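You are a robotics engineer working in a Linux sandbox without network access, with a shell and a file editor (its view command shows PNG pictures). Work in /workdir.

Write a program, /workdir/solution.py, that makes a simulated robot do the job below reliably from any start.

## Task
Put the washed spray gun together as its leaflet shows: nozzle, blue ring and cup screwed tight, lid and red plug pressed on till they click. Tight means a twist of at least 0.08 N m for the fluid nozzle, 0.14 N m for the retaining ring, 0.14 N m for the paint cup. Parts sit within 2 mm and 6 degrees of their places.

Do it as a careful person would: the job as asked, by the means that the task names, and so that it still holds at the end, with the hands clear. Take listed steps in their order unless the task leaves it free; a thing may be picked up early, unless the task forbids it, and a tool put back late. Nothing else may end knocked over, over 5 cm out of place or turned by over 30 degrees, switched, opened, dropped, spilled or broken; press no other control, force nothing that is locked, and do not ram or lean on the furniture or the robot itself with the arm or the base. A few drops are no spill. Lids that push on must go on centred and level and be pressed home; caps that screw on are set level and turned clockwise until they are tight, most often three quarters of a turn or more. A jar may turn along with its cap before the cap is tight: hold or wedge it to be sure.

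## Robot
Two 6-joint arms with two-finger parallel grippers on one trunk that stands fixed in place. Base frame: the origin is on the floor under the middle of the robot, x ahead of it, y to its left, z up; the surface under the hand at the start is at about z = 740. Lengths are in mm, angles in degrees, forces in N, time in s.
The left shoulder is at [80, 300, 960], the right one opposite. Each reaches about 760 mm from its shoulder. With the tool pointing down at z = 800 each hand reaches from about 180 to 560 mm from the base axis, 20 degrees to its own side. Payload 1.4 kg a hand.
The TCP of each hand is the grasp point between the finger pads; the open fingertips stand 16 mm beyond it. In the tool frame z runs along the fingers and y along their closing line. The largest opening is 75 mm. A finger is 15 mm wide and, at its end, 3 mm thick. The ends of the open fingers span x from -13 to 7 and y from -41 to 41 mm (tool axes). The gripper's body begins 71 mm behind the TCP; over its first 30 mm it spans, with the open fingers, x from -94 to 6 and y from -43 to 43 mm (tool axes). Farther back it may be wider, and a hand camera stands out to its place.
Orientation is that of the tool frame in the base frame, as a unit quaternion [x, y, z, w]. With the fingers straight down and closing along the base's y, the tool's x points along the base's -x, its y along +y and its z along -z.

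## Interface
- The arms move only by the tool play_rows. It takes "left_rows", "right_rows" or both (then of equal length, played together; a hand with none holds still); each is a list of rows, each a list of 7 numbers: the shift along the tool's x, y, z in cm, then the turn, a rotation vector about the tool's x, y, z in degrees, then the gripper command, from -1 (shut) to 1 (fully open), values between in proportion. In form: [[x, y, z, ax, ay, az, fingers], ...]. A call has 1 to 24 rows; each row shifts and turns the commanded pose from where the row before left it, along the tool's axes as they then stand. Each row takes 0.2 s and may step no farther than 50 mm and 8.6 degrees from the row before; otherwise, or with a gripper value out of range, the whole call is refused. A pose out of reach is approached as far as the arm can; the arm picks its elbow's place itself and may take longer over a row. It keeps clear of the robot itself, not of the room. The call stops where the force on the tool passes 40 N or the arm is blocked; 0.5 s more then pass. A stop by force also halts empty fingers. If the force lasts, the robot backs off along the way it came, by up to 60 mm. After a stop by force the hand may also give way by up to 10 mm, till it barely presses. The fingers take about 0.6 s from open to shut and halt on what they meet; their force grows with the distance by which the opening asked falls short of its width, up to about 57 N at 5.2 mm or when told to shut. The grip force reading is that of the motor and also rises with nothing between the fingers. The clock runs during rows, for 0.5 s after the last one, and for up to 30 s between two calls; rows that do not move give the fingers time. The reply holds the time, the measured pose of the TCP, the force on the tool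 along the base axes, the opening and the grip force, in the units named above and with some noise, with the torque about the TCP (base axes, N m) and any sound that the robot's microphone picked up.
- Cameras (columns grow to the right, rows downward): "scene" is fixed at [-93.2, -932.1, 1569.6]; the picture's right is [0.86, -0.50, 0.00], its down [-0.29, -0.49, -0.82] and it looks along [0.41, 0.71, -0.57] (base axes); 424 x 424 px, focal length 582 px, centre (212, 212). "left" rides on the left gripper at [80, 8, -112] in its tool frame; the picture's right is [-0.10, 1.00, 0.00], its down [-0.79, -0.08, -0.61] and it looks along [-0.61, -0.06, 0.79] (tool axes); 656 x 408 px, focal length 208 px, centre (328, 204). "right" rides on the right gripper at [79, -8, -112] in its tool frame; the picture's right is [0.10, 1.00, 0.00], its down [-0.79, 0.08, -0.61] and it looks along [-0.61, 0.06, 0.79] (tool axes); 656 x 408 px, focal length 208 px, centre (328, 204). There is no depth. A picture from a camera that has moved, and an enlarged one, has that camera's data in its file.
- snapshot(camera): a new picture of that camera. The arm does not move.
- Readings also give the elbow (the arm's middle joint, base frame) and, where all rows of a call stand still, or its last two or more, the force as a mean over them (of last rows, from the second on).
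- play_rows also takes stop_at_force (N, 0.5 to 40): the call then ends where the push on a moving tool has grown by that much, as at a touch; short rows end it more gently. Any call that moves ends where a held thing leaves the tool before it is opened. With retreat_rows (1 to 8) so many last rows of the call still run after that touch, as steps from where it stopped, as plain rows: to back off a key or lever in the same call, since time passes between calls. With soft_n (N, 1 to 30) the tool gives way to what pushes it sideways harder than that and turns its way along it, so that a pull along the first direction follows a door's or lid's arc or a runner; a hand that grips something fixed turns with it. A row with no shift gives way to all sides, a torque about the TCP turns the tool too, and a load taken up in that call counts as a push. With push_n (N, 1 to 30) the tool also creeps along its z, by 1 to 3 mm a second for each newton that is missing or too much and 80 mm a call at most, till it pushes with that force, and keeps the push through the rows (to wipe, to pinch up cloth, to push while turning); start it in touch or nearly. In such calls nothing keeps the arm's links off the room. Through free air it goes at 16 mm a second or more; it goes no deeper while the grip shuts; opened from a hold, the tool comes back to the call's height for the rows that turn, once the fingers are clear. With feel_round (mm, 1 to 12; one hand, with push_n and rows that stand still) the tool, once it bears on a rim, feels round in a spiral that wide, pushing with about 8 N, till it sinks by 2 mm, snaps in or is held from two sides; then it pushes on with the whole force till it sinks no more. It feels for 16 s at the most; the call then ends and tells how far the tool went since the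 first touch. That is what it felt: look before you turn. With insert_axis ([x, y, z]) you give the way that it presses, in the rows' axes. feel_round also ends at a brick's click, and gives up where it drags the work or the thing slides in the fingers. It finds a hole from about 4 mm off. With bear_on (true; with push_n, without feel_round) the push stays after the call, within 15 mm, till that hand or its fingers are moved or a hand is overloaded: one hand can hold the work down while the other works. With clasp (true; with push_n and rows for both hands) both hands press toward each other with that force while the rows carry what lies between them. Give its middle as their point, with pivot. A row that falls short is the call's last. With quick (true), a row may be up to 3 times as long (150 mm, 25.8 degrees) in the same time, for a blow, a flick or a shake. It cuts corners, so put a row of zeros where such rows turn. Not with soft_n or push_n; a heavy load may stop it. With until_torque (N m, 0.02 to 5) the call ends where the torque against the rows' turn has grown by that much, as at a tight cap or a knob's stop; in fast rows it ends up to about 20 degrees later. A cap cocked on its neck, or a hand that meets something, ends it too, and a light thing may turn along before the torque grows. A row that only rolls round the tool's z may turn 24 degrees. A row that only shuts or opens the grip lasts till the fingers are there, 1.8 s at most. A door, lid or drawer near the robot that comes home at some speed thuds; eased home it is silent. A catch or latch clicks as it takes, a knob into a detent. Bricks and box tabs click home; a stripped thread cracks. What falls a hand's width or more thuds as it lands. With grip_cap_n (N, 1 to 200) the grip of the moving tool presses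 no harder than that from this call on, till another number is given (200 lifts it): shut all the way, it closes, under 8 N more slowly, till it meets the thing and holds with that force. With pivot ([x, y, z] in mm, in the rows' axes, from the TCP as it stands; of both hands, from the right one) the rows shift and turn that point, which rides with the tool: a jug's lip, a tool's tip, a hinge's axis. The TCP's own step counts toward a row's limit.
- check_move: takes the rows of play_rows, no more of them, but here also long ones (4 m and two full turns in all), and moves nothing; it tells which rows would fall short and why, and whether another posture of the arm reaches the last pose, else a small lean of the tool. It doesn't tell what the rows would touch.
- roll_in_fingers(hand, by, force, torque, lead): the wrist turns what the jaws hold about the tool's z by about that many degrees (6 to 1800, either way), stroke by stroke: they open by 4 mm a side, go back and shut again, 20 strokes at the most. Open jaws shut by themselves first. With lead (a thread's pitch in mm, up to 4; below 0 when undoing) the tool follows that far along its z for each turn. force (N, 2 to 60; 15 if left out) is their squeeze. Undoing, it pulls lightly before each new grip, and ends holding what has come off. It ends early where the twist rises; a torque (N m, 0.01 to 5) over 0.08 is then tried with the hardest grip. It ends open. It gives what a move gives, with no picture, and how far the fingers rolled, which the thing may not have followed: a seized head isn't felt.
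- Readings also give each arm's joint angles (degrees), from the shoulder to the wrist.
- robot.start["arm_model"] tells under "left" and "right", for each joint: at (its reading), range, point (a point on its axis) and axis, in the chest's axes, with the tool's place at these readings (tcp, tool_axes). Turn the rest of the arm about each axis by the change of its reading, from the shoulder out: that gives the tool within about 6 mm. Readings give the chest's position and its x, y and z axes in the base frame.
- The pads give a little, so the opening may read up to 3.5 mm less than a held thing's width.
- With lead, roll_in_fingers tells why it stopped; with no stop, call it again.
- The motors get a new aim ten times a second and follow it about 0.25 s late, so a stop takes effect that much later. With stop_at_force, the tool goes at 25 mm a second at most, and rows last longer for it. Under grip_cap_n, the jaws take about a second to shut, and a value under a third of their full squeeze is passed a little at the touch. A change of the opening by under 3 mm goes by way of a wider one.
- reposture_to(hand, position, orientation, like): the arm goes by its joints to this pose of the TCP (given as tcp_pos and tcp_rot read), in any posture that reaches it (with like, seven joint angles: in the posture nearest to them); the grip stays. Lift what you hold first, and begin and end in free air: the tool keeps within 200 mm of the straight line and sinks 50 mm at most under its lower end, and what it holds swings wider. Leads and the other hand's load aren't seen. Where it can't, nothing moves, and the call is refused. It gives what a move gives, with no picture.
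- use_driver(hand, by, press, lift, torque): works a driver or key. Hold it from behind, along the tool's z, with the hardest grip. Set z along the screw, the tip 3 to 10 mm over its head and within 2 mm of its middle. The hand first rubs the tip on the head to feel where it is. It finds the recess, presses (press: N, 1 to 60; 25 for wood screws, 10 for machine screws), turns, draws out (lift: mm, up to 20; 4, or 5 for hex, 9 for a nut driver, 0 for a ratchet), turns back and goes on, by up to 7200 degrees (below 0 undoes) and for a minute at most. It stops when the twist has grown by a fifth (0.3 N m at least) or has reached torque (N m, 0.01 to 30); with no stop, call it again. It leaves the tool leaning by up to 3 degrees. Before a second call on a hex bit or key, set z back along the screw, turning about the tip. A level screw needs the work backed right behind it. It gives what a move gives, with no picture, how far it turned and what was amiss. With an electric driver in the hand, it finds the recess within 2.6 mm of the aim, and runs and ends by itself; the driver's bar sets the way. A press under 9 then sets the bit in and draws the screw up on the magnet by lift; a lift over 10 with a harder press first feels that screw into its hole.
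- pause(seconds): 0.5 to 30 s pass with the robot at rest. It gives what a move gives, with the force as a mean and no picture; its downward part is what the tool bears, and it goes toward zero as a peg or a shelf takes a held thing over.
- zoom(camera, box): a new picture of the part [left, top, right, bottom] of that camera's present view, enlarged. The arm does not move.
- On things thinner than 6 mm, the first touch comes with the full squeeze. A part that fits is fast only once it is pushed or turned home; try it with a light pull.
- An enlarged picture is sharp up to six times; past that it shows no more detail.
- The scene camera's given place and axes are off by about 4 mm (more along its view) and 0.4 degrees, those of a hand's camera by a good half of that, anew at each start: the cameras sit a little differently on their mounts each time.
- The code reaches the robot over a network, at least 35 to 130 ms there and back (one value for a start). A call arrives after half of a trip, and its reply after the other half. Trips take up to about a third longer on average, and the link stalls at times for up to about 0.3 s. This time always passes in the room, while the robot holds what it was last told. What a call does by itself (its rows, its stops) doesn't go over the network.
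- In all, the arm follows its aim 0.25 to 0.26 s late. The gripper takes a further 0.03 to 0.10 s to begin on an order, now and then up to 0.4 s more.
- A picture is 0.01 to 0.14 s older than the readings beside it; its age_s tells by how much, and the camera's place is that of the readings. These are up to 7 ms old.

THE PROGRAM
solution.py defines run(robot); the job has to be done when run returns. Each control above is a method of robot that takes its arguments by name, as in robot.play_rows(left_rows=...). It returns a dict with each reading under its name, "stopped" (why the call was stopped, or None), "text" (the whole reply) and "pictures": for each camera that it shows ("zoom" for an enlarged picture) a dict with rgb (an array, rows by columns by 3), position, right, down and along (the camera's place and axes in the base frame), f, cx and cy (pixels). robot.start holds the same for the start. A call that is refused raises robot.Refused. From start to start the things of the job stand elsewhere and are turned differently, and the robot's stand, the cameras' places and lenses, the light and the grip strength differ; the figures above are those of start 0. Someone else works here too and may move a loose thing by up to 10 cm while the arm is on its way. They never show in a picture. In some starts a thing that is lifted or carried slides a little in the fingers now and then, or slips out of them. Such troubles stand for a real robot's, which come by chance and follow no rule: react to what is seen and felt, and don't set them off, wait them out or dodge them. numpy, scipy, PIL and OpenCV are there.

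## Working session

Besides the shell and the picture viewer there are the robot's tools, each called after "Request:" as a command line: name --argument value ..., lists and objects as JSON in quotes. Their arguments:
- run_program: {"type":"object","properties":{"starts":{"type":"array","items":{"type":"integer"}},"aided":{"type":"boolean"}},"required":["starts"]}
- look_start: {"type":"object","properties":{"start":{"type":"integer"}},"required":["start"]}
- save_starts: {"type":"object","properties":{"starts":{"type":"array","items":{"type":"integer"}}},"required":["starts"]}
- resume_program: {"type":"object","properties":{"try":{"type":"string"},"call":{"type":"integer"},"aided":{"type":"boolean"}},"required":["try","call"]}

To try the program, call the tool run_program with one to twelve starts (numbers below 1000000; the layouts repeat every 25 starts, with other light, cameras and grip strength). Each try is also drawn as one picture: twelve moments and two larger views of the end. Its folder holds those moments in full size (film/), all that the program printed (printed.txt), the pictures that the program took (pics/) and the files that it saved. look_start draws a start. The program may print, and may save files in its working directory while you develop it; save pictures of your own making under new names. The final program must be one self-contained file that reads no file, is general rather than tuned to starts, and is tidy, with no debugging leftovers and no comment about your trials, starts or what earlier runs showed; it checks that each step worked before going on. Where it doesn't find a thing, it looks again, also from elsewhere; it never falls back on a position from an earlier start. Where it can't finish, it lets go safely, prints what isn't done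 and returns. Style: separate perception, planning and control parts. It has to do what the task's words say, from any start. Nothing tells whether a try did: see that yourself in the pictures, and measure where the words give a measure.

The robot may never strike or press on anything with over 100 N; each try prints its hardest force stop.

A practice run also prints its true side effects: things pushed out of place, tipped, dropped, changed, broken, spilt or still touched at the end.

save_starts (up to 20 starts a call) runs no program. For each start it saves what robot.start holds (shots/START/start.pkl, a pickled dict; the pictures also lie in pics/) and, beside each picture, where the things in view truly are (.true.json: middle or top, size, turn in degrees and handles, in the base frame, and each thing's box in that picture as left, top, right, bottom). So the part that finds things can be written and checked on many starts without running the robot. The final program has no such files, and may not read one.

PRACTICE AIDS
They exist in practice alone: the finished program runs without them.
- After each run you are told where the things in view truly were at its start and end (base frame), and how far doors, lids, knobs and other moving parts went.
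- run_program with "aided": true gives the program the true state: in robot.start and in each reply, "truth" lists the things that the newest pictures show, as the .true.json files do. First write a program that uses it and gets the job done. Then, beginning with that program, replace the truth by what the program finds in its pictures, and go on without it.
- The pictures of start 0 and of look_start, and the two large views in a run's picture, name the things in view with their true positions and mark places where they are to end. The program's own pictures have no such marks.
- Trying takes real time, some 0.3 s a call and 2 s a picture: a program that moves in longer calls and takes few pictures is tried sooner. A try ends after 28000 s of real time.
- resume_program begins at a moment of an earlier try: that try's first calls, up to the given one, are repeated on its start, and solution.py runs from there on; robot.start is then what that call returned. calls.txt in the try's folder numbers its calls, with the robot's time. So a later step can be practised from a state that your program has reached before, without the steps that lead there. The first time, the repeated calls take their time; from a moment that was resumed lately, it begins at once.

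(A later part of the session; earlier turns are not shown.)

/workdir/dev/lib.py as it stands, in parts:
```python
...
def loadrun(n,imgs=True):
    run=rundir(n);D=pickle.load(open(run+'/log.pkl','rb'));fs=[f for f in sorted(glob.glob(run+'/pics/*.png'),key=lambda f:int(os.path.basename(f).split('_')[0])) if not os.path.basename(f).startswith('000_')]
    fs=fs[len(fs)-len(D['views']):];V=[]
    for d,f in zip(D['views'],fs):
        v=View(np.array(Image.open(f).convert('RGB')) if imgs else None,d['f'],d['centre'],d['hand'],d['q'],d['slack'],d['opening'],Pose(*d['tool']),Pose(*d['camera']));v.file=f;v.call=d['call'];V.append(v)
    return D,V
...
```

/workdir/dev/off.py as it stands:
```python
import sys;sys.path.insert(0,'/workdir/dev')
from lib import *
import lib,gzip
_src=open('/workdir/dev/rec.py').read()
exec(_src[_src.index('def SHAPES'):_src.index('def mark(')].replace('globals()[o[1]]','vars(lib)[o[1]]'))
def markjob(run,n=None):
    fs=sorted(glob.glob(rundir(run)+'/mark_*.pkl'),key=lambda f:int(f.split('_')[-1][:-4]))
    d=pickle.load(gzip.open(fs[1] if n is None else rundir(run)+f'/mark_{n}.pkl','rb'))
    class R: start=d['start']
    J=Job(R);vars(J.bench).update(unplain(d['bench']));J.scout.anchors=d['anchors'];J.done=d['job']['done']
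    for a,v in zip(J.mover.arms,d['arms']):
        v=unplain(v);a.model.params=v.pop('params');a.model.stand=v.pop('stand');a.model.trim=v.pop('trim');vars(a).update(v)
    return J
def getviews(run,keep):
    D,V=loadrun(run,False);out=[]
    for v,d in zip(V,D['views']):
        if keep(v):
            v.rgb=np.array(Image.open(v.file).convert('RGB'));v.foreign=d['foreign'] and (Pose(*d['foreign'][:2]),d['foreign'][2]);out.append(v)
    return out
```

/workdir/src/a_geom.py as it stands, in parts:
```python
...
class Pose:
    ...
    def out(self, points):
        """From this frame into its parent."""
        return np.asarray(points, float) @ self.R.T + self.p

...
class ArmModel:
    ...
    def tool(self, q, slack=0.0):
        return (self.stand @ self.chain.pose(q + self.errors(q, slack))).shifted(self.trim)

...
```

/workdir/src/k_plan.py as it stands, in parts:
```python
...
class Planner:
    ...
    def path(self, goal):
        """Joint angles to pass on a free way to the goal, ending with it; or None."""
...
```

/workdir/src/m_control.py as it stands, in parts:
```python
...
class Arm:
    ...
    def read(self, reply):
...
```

View /tmp/m.png

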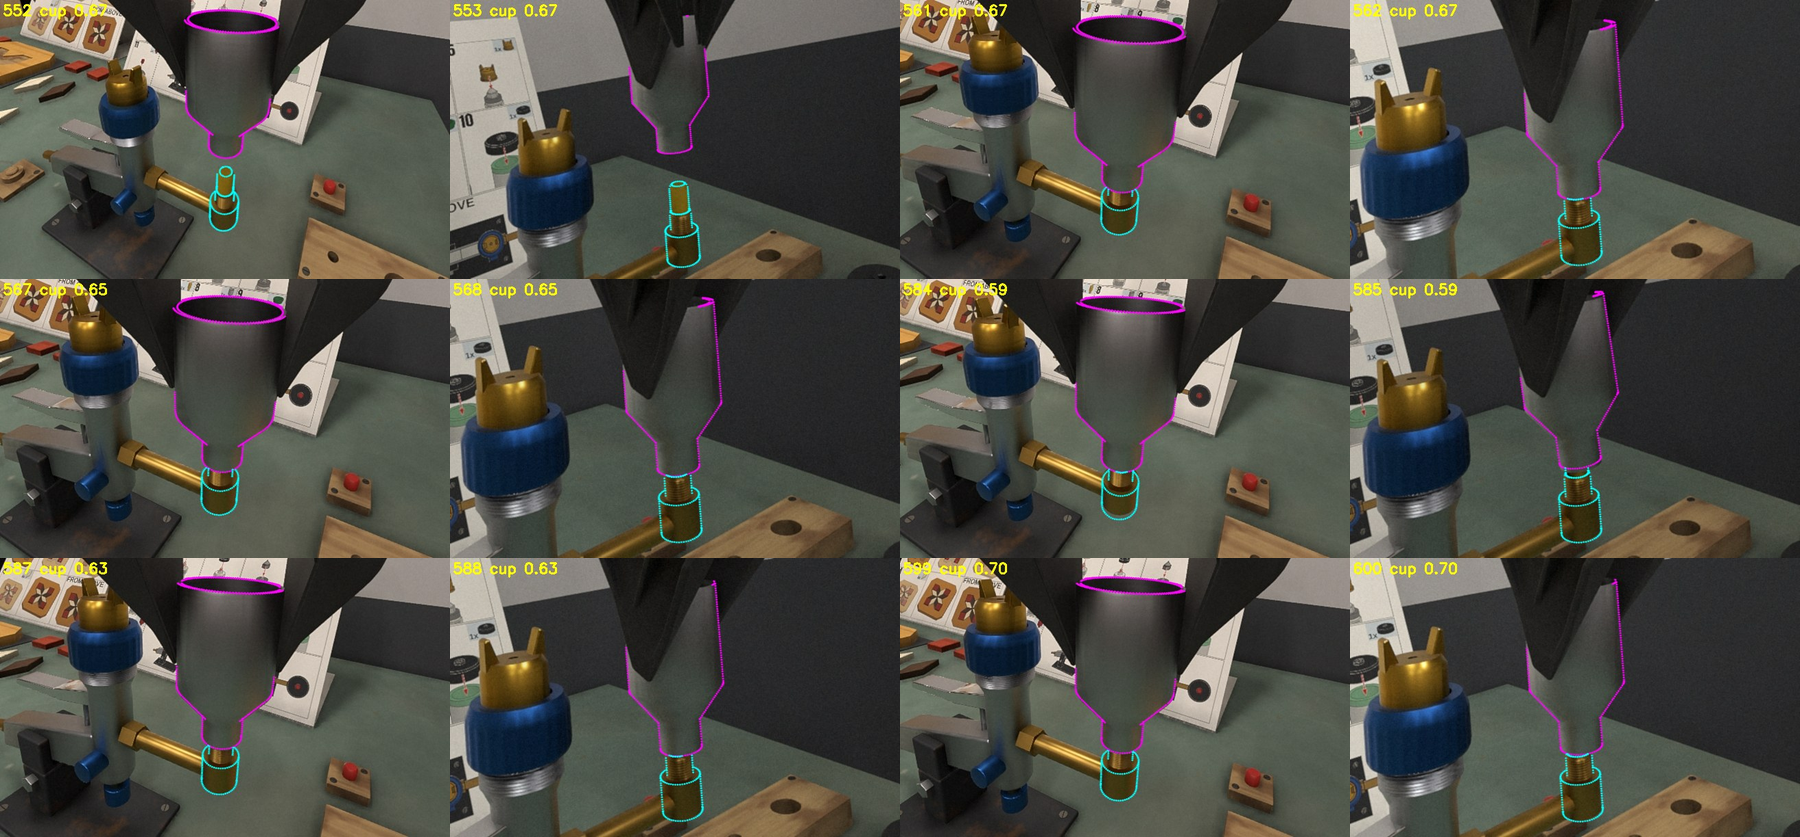

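```bash
cd /workdir && cat > /tmp/a.py <<'EOF'
import sys;sys.path.insert(0,'/workdir/dev')
from off import *
J=markjob('35_10',526);D,_=loadrun('35_10',False);a=J.mover.arms[1]
print(a.model.params.round(2))
for i,(n,k,o) in enumerate(D['log']):
    if i<554 or i>604 or n!='play_rows' or 'right_rows' not in k: continue
    q0=a.q.copy();t0=a.tool;R=Rotation.from_quat(o['right_tcp_rot']).as_matrix();a.read(o)
    rows=np.array(k['right_rows']);print(i+1,len(rows),'cmd',(R@rows[:,:3].sum(0)*10).round(1),rows[:,3:6].sum(0).round(2),'read',np.array(o['right_tcp_pos']),'true',a.tool.out([0,0,60]).round(1),'dq',(a.q-q0).round(2),a.force)
EOF
python3 /tmp/a.py
```

```text
[ 0.36  0.06 -0.4   3.18  0.61 -1.    0.04  0.03  0.34  0.13  2.74  0.52  1.08 -0.83 -0.85  1.32  0.1  -0.12  0.02]
555 1 cmd [-0.1 -0.4 -0.9] [ 0.07  0.43 -0.1 ] read [ 468.3 -142.6  958.2] true [ 494.5 -138.1  894.2] dq [  2.     2.3  -12.12  15.69   7.4    9.36] [-2.7 -0.7 -2.2]
556 6 cmd [  0.5   0.5 -20.5] [-0.02 -0.25  0.28] read [ 468.2 -143.   937.5] true [ 494.4 -138.1  873.5] dq [-0.05  0.68  3.88 -4.56 -0.03 -0.04] [0.4 0.7 0.3]
557 1 cmd [ 1.1 -0.5  0.9] [ 0.23 -0.09  0.33] read [ 469.7 -143.1  937.8] true [ 495.7 -137.5  873.8] dq [-0.08  0.19 -0.28 -0.03  0.01  0.03] [-4.   0.1 -1.7]
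558 1 cmd [-1.2 -1.3  1. ] [0.08 0.   0.12] read [ 468.7 -143.8  937.5] true [ 495.  -139.4  873.5] dq [ 0.1  -0.12  0.16  0.12  0.42  0.21] [ 3.9  1.1 -1.3]
559 1 cmd [ 0.9  2.4 -0.4] [-0.55 -0.15 -0.37] read [ 469.9 -142.4  938.8] true [ 496.2 -137.4  874.8] dq [-0.06  0.15 -0.43  0.09 -0.51 -0.15] [-2.  -0.6 -2.1]
560 1 cmd [-0.3 -1.7  0.6] [ 0.47 -0.09  0.36] read [ 468.9 -143.8  937.5] true [ 495.3 -138.5  873.6] dq [-0.02 -0.4   0.89 -0.68  0.35  0.23] [4.4 1.9 0.2]
563 1 cmd [-0.8  2.3 -1.6] [-0.3   0.81 -0.44] read [ 469.6 -140.8  938.3] true [ 495.9 -136.5  874.3] dq [ 0.34  0.68 -1.25  1.02 -0.03 -0.13] [ 0.2 -0.8  0.3]
564 1 cmd [ 1.3 -1.9  1.9] [-0.03 -0.52  0.36] read [ 470.4 -143.2  938.2] true [ 496.  -136.9  874.2] dq [-0.52 -0.07  0.15 -0.15 -0.55 -0.12] [-0.9  0.1 -1.4]
565 1 cmd [-1.6  1.4 -1.1] [ 0.29  0.36 -0.07] read [ 468.4 -142.2  937.2] true [ 494.5 -138.   873.1] dq [ 0.44 -0.11  0.28  0.05  0.62  0.15] [5.4 2.  0.8]
566 1 cmd [ 1.8 -1.3 -0.4] [-0.24 -0.02  0.12] read [ 469.9 -143.6  937.6] true [ 495.4 -137.4  873.5] dq [-0.42  0.12 -0.23  0.04 -0.52 -0.15] [-3.5 -1.6 -1.6]
569 3 cmd [-1.2  1.8 -3.6] [ 0.15 -0.08 -0.26] read [ 468.6 -142.2  934.8] true [ 494.6 -137.8  870.7] dq [ 0.3   0.07  0.5  -0.44  0.22  0.12] [1.  0.  0.4]
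570 3 cmd [-0.   0.  -2.5] [0.   0.01 0.  ] read [ 468.9 -141.8  934. ] true [ 495.  -137.3  869.9] dq [ 0.05  0.04  0.17 -0.32  0.05  0.04] [0.3 0.7 6.4]
571 3 cmd [-0.   0.  -2.5] [0. 0. 0.] read [ 470.3 -141.1  933.8] true [ 497.1 -136.5  869.9] dq [ 0.08 -0.2   0.58 -1.09  0.16 -0.01] [-1.1 -0.6  6.5]
572 3 cmd [ 0.  -0.  -2.5] [0. 0. 0.] read [ 472.1 -140.4  933.4] true [ 499.2 -135.6  869.6] dq [-0.02  0.15  0.05 -0.58 -0.06 -0.02] [-0.8  0.6  9.6]
573 4 cmd [-0.5 -0.3 13.1] [0.03 0.06 0.04] read [ 471.7 -140.8  939.6] true [ 498.4 -135.7  875.8] dq [-0.05 -0.23 -1.23  1.67 -0.07 -0.03] [-0.5 -0.5 -2.4]
574 1 cmd [-0.6 -0.8 -1.1] [0.16 0.3  0.21] read [ 471.5 -141.1  940. ] true [ 498.  -135.8  876.1] dq [-0.04  0.02 -0.17  0.28  0.03  0.21] [2.3 1.1 1.7]
575 1 cmd [-0.6 -1.1 -0.8] [ 0.07  0.24 -0.49] read [ 471.4 -141.1  939.6] true [ 498.3 -136.7  875.8] dq [ 0.12 -0.05  0.19 -0.2   0.3   0.02] [4.  0.7 0.2]
576 1 cmd [-0.9  1.8  0.1] [-0.49  0.12 -0.11] read [ 471.1 -140.2  940.1] true [ 498.  -136.   876.2] dq [ 0.03  0.05 -0.21  0.24 -0.29 -0.12] [-0.5 -0.4 -0.5]
577 1 cmd [-0.9 -0.6 -0.8] [0.15 0.23 0.26] read [ 470.9 -140.   940.2] true [ 497.7 -135.7  876.3] dq [ 0.03  0.06 -0.14  0.2  -0.04 -0.08] [2.3 1.3 0.4]
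578 1 cmd [ 0.1 -2.5 -0.3] [0.24 0.11 0.57] read [ 471.5 -142.3  939.4] true [ 497.5 -136.2  875.5] dq [-0.29 -0.    0.17 -0.14  0.08  0.17] [-1.3 -0.4 -2.1]
579 1 cmd [-0.1 -0.1  0.4] [-0.06  0.03 -0.62] read [ 471.3 -141.8  940.1] true [ 497.7 -136.5  876.2] dq [ 0.13 -0.03 -0.12  0.15  0.11 -0.16] [-2.  -0.3 -1.5]
580 1 cmd [-1.4  1.3 -1.2] [-0.26  0.25  0.21] read [ 471.1 -141.   939.5] true [ 497.6 -136.4  875.6] dq [ 0.06  0.14 -0.09  0.07 -0.09  0.11] [-2.1 -0.7 -0.8]
581 1 cmd [-0.4 -0.2  1.2] [ 0.12 -0.11 -0.14] read [ 471.  -140.9  939.9] true [ 497.5 -136.4  876. ] dq [ 0.02 -0.03 -0.05  0.08  0.01  0.02] [ 0.1  0.5 -1.5]
582 1 cmd [-0.4 -0.1 -0.3] [-0.03  0.09 -0.26] read [ 470.8 -140.6  939.6] true [ 497.4 -136.2  875.7] dq [ 0.1  -0.    0.07 -0.07  0.09 -0.19] [ 3.7  2.2 -0.1]
583 1 cmd [ 0.2 -1.4 -0.2] [0.   0.08 0.84] read [ 471.3 -142.5  939.5] true [ 497.6 -136.2  875.7] dq [-0.31 -0.32  0.58 -0.62 -0.12  0.08] [6.  3.3 1. ]
586 3 cmd [-1.1  1.5 -1. ] [-0.01 -5.72 -0.48] read [ 467.1 -141.8  937.9] true [ 497.9 -135.8  875.5] dq [ 0.32 -3.81  7.08 -7.58  0.1   0.04] [ 4.5  1.9 -0.4]
589 1 cmd [1.  0.6 0.8] [0.16 0.06 0.14] read [ 467.2 -141.7  937.7] true [ 498.  -135.7  875.3] dq [ 0.01  0.04 -0.   -0.04  0.01  0.01] [-2.8 -2.3 -1.5]
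590 1 cmd [-0.6 -0.4  1.4] [ 0.02 -0.19 -0.2 ] read [ 466.9 -141.9  938.4] true [ 497.8 -136.   876. ] dq [ 0.05 -0.18  0.1  -0.01  0.2   0.11] [ 4.   1.4 -0.2]
591 1 cmd [0.2 0.6 0.3] [-0.41 -0.07 -0.32] read [ 466.4 -141.8  939. ] true [ 497.4 -135.8  876.7] dq [ 0.04 -0.21  0.17 -0.09 -0.07 -0.31] [ 3.8  1.4 -1.6]
592 1 cmd [ 1.4 -1.4 -1.4] [0.17 0.15 0.84] read [ 467.3 -143.7  938.6] true [ 497.5 -135.9  876.2] dq [-0.27  0.15 -0.16  0.15  0.03  0.1 ] [-3.1 -0.6 -0.1]
593 1 cmd [-0.4 -0.   0.5] [-0.04 -0.09  0.04] read [ 467.3 -143.5  938.3] true [ 497.7 -135.7  876. ] dq [-0.   -0.07  0.23 -0.3   0.03  0.35] [ 0.1 -0.3 -0.7]
594 1 cmd [-0.4 -0.5 -0.9] [-0.04  0.34 -0.6 ] read [ 467.4 -143.8  938.1] true [ 497.8 -136.   875.8] dq [-0.16 -0.01  0.07 -0.09 -0.39 -0.27] [ 4.1  2.2 -0.2]
595 1 cmd [-0.6  1.5  0.1] [ 0.23  0.05 -0.21] read [ 466.8 -142.8  939.2] true [ 497.5 -136.6  876.8] dq [ 0.2   0.07 -0.46  0.64  0.12 -0.08] [-4.5 -2.2 -1.4]
596 1 cmd [0.5 0.8 0.5] [ 0.01 -0.39  0.45] read [ 466.6 -142.   938.6] true [ 497.6 -136.2  876.2] dq [ 0.25  0.    0.17 -0.24  0.42  0.22] [4.6 0.6 1.2]
597 1 cmd [ 1.4 -1.6  0.7] [-0.23 -0.14 -0.27] read [ 467.6 -144.1  938.7] true [ 497.9 -136.4  876.3] dq [-0.47  0.01 -0.01 -0.04 -0.5  -0.29] [-1.9  1.2 -1.5]
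598 1 cmd [-0.6  2.   0.1] [ 0.2  -0.05  0.28] read [ 466.5 -142.   938.8] true [ 497.5 -135.9  876.5] dq [ 0.37 -0.15  0.23 -0.2   0.17  0.05] [3.6 0.5 0.7]
601 3 cmd [-0.2  0.1 -4.3] [-0.1   0.26 -0.13] read [ 466.7 -141.4  936.8] true [ 497.7 -135.5  874.4] dq [ 0.02  0.27  0.09 -0.25 -0.03  0.29] [ 0.8 -0.7  1.4]
602 3 cmd [ 0.  -0.1 -2.6] [ 0.01 -0.   -0.13] read [ 466.7 -141.6  934.7] true [ 497.8 -135.5  872.4] dq [ 0.03  0.02  0.52 -0.67  0.14 -0.04] [1.  1.2 5.3]
603 3 cmd [-0.1  0.  -2.5] [0.   0.01 0.  ] read [ 466.8 -141.6  934.2] true [ 498.1 -135.5  872. ] dq [ 0.02 -0.09  0.33 -0.45  0.05 -0.  ] [-1.1 -1.2  6.3]
604 3 cmd [-0.1  0.3 -2.6] [-0.13  0.   -0.01] read [ 468.2 -141.   933.7] true [ 500.  -135.   871.6] dq [ 0.11  0.03  0.32 -0.83  0.28  0.08] [-1.6  0.1  9.4]
605 3 cmd [ 0.2 -1.8 11.8] [0.08 0.09 0.18] read [ 468.9 -142.3  938.5] true [ 499.7 -134.7  876.3] dq [-0.26  0.02 -1.35  1.72 -0.21 -0.14] [ 0.5 -0.4 -2.1]
```

```bash
cd /workdir; ls; wc -l src/*.py dev/*.py; cat build.sh; cat dev/x.py dev/rec.py dev/ed.py
```

```text
build.sh
cache
dev
old
pics
runs
shots
solution.py
src
start0
   294 src/a_geom.py
   142 src/b_calib.py
    85 src/c_table.py
   293 src/d_fit.py
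   103 src/e_parts.py
   155 src/f_survey.py
    69 src/g_close.py
    47 src/h_bench.py
   270 src/k_plan.py
   262 src/m_control.py
   186 src/n_scout.py
   301 src/o_fitter.py
    99 src/p_job.py
    44 dev/base.py
    16 dev/bench.py
    27 dev/cal2.py
    18 dev/cal3.py
     8 dev/calls.py
    18 dev/cam.py
    26 dev/cases.py
    50 dev/dims.py
    11 dev/e1.py
    31 dev/e2.py
    25 dev/e3.py
    17 dev/e3run.py
    13 dev/e4run.py
    14 dev/e5run.py
    23 dev/e6run.py
    14 dev/e7run.py
     4 dev/ed.py
    13 dev/err.py
    27 dev/feas.py
    38 dev/fit.py
    35 dev/kin.py
     5 dev/known1.py
    42 dev/lib.py
    13 dev/mont.py
    19 dev/off.py
    32 dev/optshape.py
    20 dev/plot.py
     8 dev/prep.py
     8 dev/prep2.py
    18 dev/prof.py
   143 dev/rec.py
    93 dev/sfm.py
     8 dev/shots.py
     7 dev/summ.py
     7 dev/track.py
     9 dev/world1.py
     1 dev/x.py
    39 dev/x0.py
    31 dev/xlag.py
    44 dev/xtip.py
     8 dev/zoomcase.py
  3333 total
cd /workdir
if [ "$1" = final ]; then cat src/*.py > solution.py; else cat src/*.py dev/rec.py ${1:-dev/x.py} > solution.py; fi
python3 -c "import ast;ast.parse(open('/workdir/solution.py').read())"
RESUME=None

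import pickle,glob,traceback,time,functools
from PIL import Image
np.set_printoptions(precision=2,suppress=True,linewidth=250)
LOG=[];VIEWS=[];BASE=[0];SHOTS=[];DEPTH=[0];CUR={};LF=[None]
def log(*a):
    if LF[0] is None: LF[0]=open('log.txt','w')
    print('%4d'%(BASE[0]+len(LOG))+' '*DEPTH[0],*a,file=LF[0],flush=True)
class Rec:
    def __init__(s,robot,start=None): s.r=robot; s.start=start or robot.start; s.Refused=robot.Refused; s.truth=robot.start.get('truth')
    def __getattr__(s,n):
        f=getattr(s.r,n)
        def g(**k):
            o=f(**k)
            LOG.append((n,k,{a:b for a,b in o.items() if a!='pictures'}))
            if 'truth' in o: s.truth=o['truth']
            if 'left the tool' in o.get('text',''): log('EVENT slip',[tr(n) for n in PARTS if n not in CUR['J'].done][:1])
            for l in o.get('text','').split('\n'):
                if l and not l.startswith(('t:','left_','right_','chest','picture','zoom','taken')) and 'allow a turn' not in l and 'cx and cy' not in l and 'taken' not in l: log('   >>',l[:160].replace('; the commanded pose is now the measured one',''))
            return o
        return g
_pic=Arm.picture
def _picture(s,box=None):
    v=_pic(s,box); v.call=BASE[0]+len(LOG); VIEWS.append(v)
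    for o in VIEWS[:-45]: o.rgb=None
    return v
Arm.picture=_picture
def SHAPES(): return {**{n:p.shape for n,p in PARTS.items()},'head':HEAD,'inlet':INLET}
def sname(sh): return next((n for n,s in SHAPES().items() if s is sh),None)
def plain(o):
    if isinstance(o,Shape): return ('S',sname(o),o.profile)
    if type(o).__name__ in ('Pose','Body','Obstacle','Grasp','Palette','Bench','Stack'): return ('O',type(o).__name__,{k:plain(v) for k,v in vars(o).items()})
    if isinstance(o,dict): return {k:plain(v) for k,v in o.items()}
    if isinstance(o,list): return [plain(v) for v in o]
    return o
def unplain(o):
    if isinstance(o,tuple) and o and isinstance(o[0],str):
        if o[0]=='S': return SHAPES()[o[1]] if o[1] else Shape(o[2],rims=())
        if o[0]=='O': c=globals()[o[1]];x=c.__new__(c);vars(x).update(unplain(o[2]));return x
    if isinstance(o,dict): return {k:unplain(v) for k,v in o.items()}
    if isinstance(o,list): return [unplain(v) for v in o]
    return o
def mark(J,tag):
    n=BASE[0]+len(LOG);log('== mark',tag,'call',n,'t',LOG and LOG[-1][2].get('t'),'cpu',round(time.process_time()))
    st={k:v for k,v in J.mover.arms[0].robot.start.items()}
    st['pictures']={k:{**v,'rgb':np.zeros_like(v['rgb'])} for k,v in st['pictures'].items()}
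    import gzip
    pickle.dump(dict(n=n,start=st,anchors=J.scout.anchors,bench=plain(vars(J.bench)),job={k:plain(v) for k,v in vars(J).items() if k not in('bench','mover','scout')},arms=[plain({**{k:v for k,v in vars(a).items() if k not in('robot','model','chain')},'params':a.model.params,'stand':a.model.stand,'trim':a.model.trim}) for a in J.mover.arms]),gzip.open(f'mark_{n}.pkl','wb'))
def restore(robot,run,n):
    import gzip
    d=pickle.load(gzip.open(f'/workdir/runs/{run}/mark_{n}.pkl','rb'));BASE[0]=d['n']
    J=Job(Rec(robot,d['start']));vars(J.bench).update(unplain(d['bench']));vars(J).update(unplain(d['job']));J.scout.anchors=d['anchors']
    for a,v in zip(J.mover.arms,d['arms']):
        v=unplain(v);a.model.params=v.pop('params');a.model.stand=v.pop('stand');a.model.trim=v.pop('trim');vars(a).update(v)
    return J
def show(views,bodies,text=''):
    for v in views:
        im=v.rgb.copy()
        for b,col in zip(bodies,[(255,0,255),(0,255,255)]+[(255,255,0)]*9):
            _,px,_=seen_outline(v,b,1.2,[o for o in bodies if o is not b])
            for p in px: cv2.circle(im,tuple(np.round(p*16).astype(int).tolist()),12,col,-1,cv2.LINE_AA,4)
        im=np.ascontiguousarray(im[::-1,::-1]);cv2.putText(im,f'{v.call} {text}',(4,22),0,.7,(255,255,0),2)
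        Image.fromarray(im).save(f'shot{v.call:04d}.jpg',quality=88)
def dump():
    vs=[dict(f=v.f,centre=v.centre,hand=v.hand,q=v.q,slack=v.slack,opening=v.opening,tool=(v.tool.p,v.tool.R),camera=(v.camera.p,v.camera.R),call=v.call,foreign=v.foreign and (v.foreign[0].p,v.foreign[0].R,v.foreign[1])) for v in VIEWS]
    pickle.dump(dict(log=LOG,views=vs,cases=CASES),open('log.pkl','wb'))
CASES=[]
TN={'gasket':'head gasket','baffle':'air baffle','nozzle':'fluid nozzle','air cap':'air cap','ring':'retaining ring','filter':'stick filter','cup':'paint cup','strainer':'paint strainer','lid':'cup lid','plug':'vent plug'}
def tr(name):
    t=[t for t in CUR['J'].mover.arms[0].robot.truth or [] if TN.get(name)==t['name']]
    return 'TRUE %d %d %d y%d t%d'%(*t[0]['centre'][:2],t[0]['foot_top_z'][0],t[0]['yaw'],t[0]['tilt']) if t else ''
def short(o):
    if isinstance(o,Fit): return f'Fit({short(o.body)} s{o.support:.2f} n{o.count})'
    if isinstance(o,Body): return f'{sname(o.shape)}{o.pose.p} y{o.yaw:.1f} t{angle_between(o.axis,UP):.1f}'
    if isinstance(o,Part): return o.name
    if isinstance(o,Arm): return o.hand
    if isinstance(o,Grasp): return f'Grasp(take {o.take:.0f} lean {o.lean} open {o.opening} lift {o.lift} put {o.put:.0f} span {np.array(o.span)})'
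    if isinstance(o,Pose): return f'P{o.p}'
    if isinstance(o,(float,np.floating)): return f'{o:.2f}'
    if isinstance(o,(list,tuple)): return '['+' '.join(short(x) for x in o[:4])+']'
    if isinstance(o,(int,str,bool,np.bool_,np.ndarray,np.integer)) or o is None: return str(o)
    return '_'
def trace(owner,name,after=None,enter=False):
    g=globals();f=g[name] if owner is None else getattr(owner,name,None)
    if f is None: return
    @functools.wraps(f)
    def w(*a,**k):
        if enter: log(name,*[short(x) for x in a[owner is not None:]]);DEPTH[0]+=1
        try: r=f(*a,**k)
        except Trouble as e: log('!!',name,e);raise
        finally: DEPTH[0]-=enter
        if after:
            t=after(r,*a,**k)
            if t is not None: log(name+':',t)
        return r
    if owner is None: g[name]=w
    else: setattr(owner,name,w)
def rel(part,body):
    b=CUR['J'].bench;return f'{body.pose.p-b.over_place(part,0)} tilt {body.axis[:2]/RAD}'+(f' line {b.out_of_line(body):.1f}' if part.lined_up else '')
def st(F):
    a=F.arm;return (rel(F.part,a.held) if a.load else '')+f' F{a.force} T{a.torque[2]} op{a.opening} '+tr(F.part.name)
def _spot(r,view,palette,part,guess,span,*a):
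    show([view],[r.body if r else guess],part.name+(' %.2f'%r.support if r else ' NONE'))
    return f'{part.name} {view.hand} guess {guess.pose.p} -> '+(f'{r.body.pose.p-guess.pose.p} y{r.body.yaw:.0f} s{r.support:.2f} n{r.count} c{CUR.get("c",0):.2f} ' if r else f'NONE ({short(CUR.get("fit"))} c{CUR.get("c",0):.2f}) ')+tr(part.name)
trace(None,'spot_part',_spot)
trace(None,'colour_match',lambda r,*a:CUR.update(c=r))
trace(None,'refine',lambda r,*a,**k:CUR.update(fit=r))
trace(None,'spot_place',lambda r,views,*a:(show(views,[r.body]),short(r))[1])
trace(None,'anchor',lambda r,view,place,span,*a:f'{view.hand} {r} span {span:.1f} s{CUR["fit"].support:.2f} n{CUR["fit"].count}')
def _relate(r,views,trials,spans,others):
    n=sname(r.body.shape);show(views,[r.body,others[-1]],n+' %.2f'%r.support)
    CASES.append(dict(calls=[v.call for v in views],trials=plain(trials),spans=spans,others=plain(others),out=plain(r.body),truth=tr(n)))
    return f'{n} {rel(PARTS[n],r.body)} moved {r.body.pose.p-trials[0].pose.p} s{r.support:.2f} n{r.count} {tr(n)}'
trace(None,'relate',_relate)
for n in ('survey','find_gun','find_parts','all_in_place'): trace(Scout,n,enter=True)
trace(Scout,'calibrate',lambda r,s,v:f'{len(v)} views table {s.bench.table:.1f} boards {len(s.bench.boards)}')
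trace(Scout,'find_parts',lambda r,s,v:'clutter '+' '.join(str(np.r_[o.pose.p[:2],2*np.array(o.half)].astype(int)) for o in s.bench.clutter))
trace(Scout,'aim_camera',lambda r,s,arm,point,*a:f'{arm.hand} {r} heading {bearing(point-arm.wide_view().camera.p):.0f} dist {np.linalg.norm(point-arm.wide_view().camera.p):.0f}')
trace(Fitter,'choose_grasp',lambda r,F,*a:f'{r} {short(F.arm)} {short(F.grasp)}')
for n in ('take_off','put_back','pick','bring','set_on','line_up','lower','press_home','start_thread','let_go','strokes','is_seated'): trace(Fitter,n,lambda r,F,*a,**k:short(r)+' '+st(F),enter=n not in('lower','let_go'))
trace(Fitter,'stroke',lambda r,F,pose,body,angle,gently:f'asked {angle:.0f} turned {r[0]:.0f} {r[1]} end F{LOG[-2][2][F.arm.hand+"_force"]} T{LOG[-2][2][F.arm.hand+"_wrist_torque"][2]} op{LOG[-2][2][F.arm.hand+"_opening"]} '+tr(F.part.name)+(' cap '+tr('air cap') if F.part.name=='ring' else ''))
trace(Arm,'take',lambda r,a,part,body:f'op{a.opening} F{a.force}')
trace(Arm,'settle',lambda r,a,*x,**k:None if np.linalg.norm(r)<1.7 else f'miss {r} F{a.force}')
trace(Planner,'best_turning',lambda r,*a:short(r))
_mount=Job.mount
def mount(J,F,*a):
    name=F.part.name
    if not F.holds: mark(J,name)
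    log('MOUNT',name,*a);DEPTH[0]=1
    try: return _mount(J,F,*a)
    except Trouble as e: log('!! TROUBLE',name,e);raise
    finally: DEPTH[0]=0
Job.mount=mount
_init=Job.__init__
def _jinit(J,robot): _init(J,robot);CUR['J']=J
Job.__init__=_jinit
_run=run
def run(robot):
    try:
        if RESUME: restore(robot,*RESUME).carry_out()
        else: _run(Rec(robot))
    except Exception: t=traceback.format_exc();log(t);print(t[-90:])
    log('END cpu',round(time.process_time()),CUR['J'].done);print('done',len(CUR['J'].done));dump()
def sub(f,a,b):
    f='/workdir/'+(f if '/' in f else 'src/'+f);s=open(f).read();assert s.count(a)==1,(f,a,s.count(a));open(f,'w').write(s.replace(a,b))
def span(f,a,b,new):
    f='/workdir/'+(f if '/' in f else 'src/'+f);s=open(f).read();assert s.count(a)==1,(f,a,s.count(a));i=s.index(a);j=len(s) if b is None else s.index(b,i+1);open(f,'w').write(s[:i]+new+s[j:])
```

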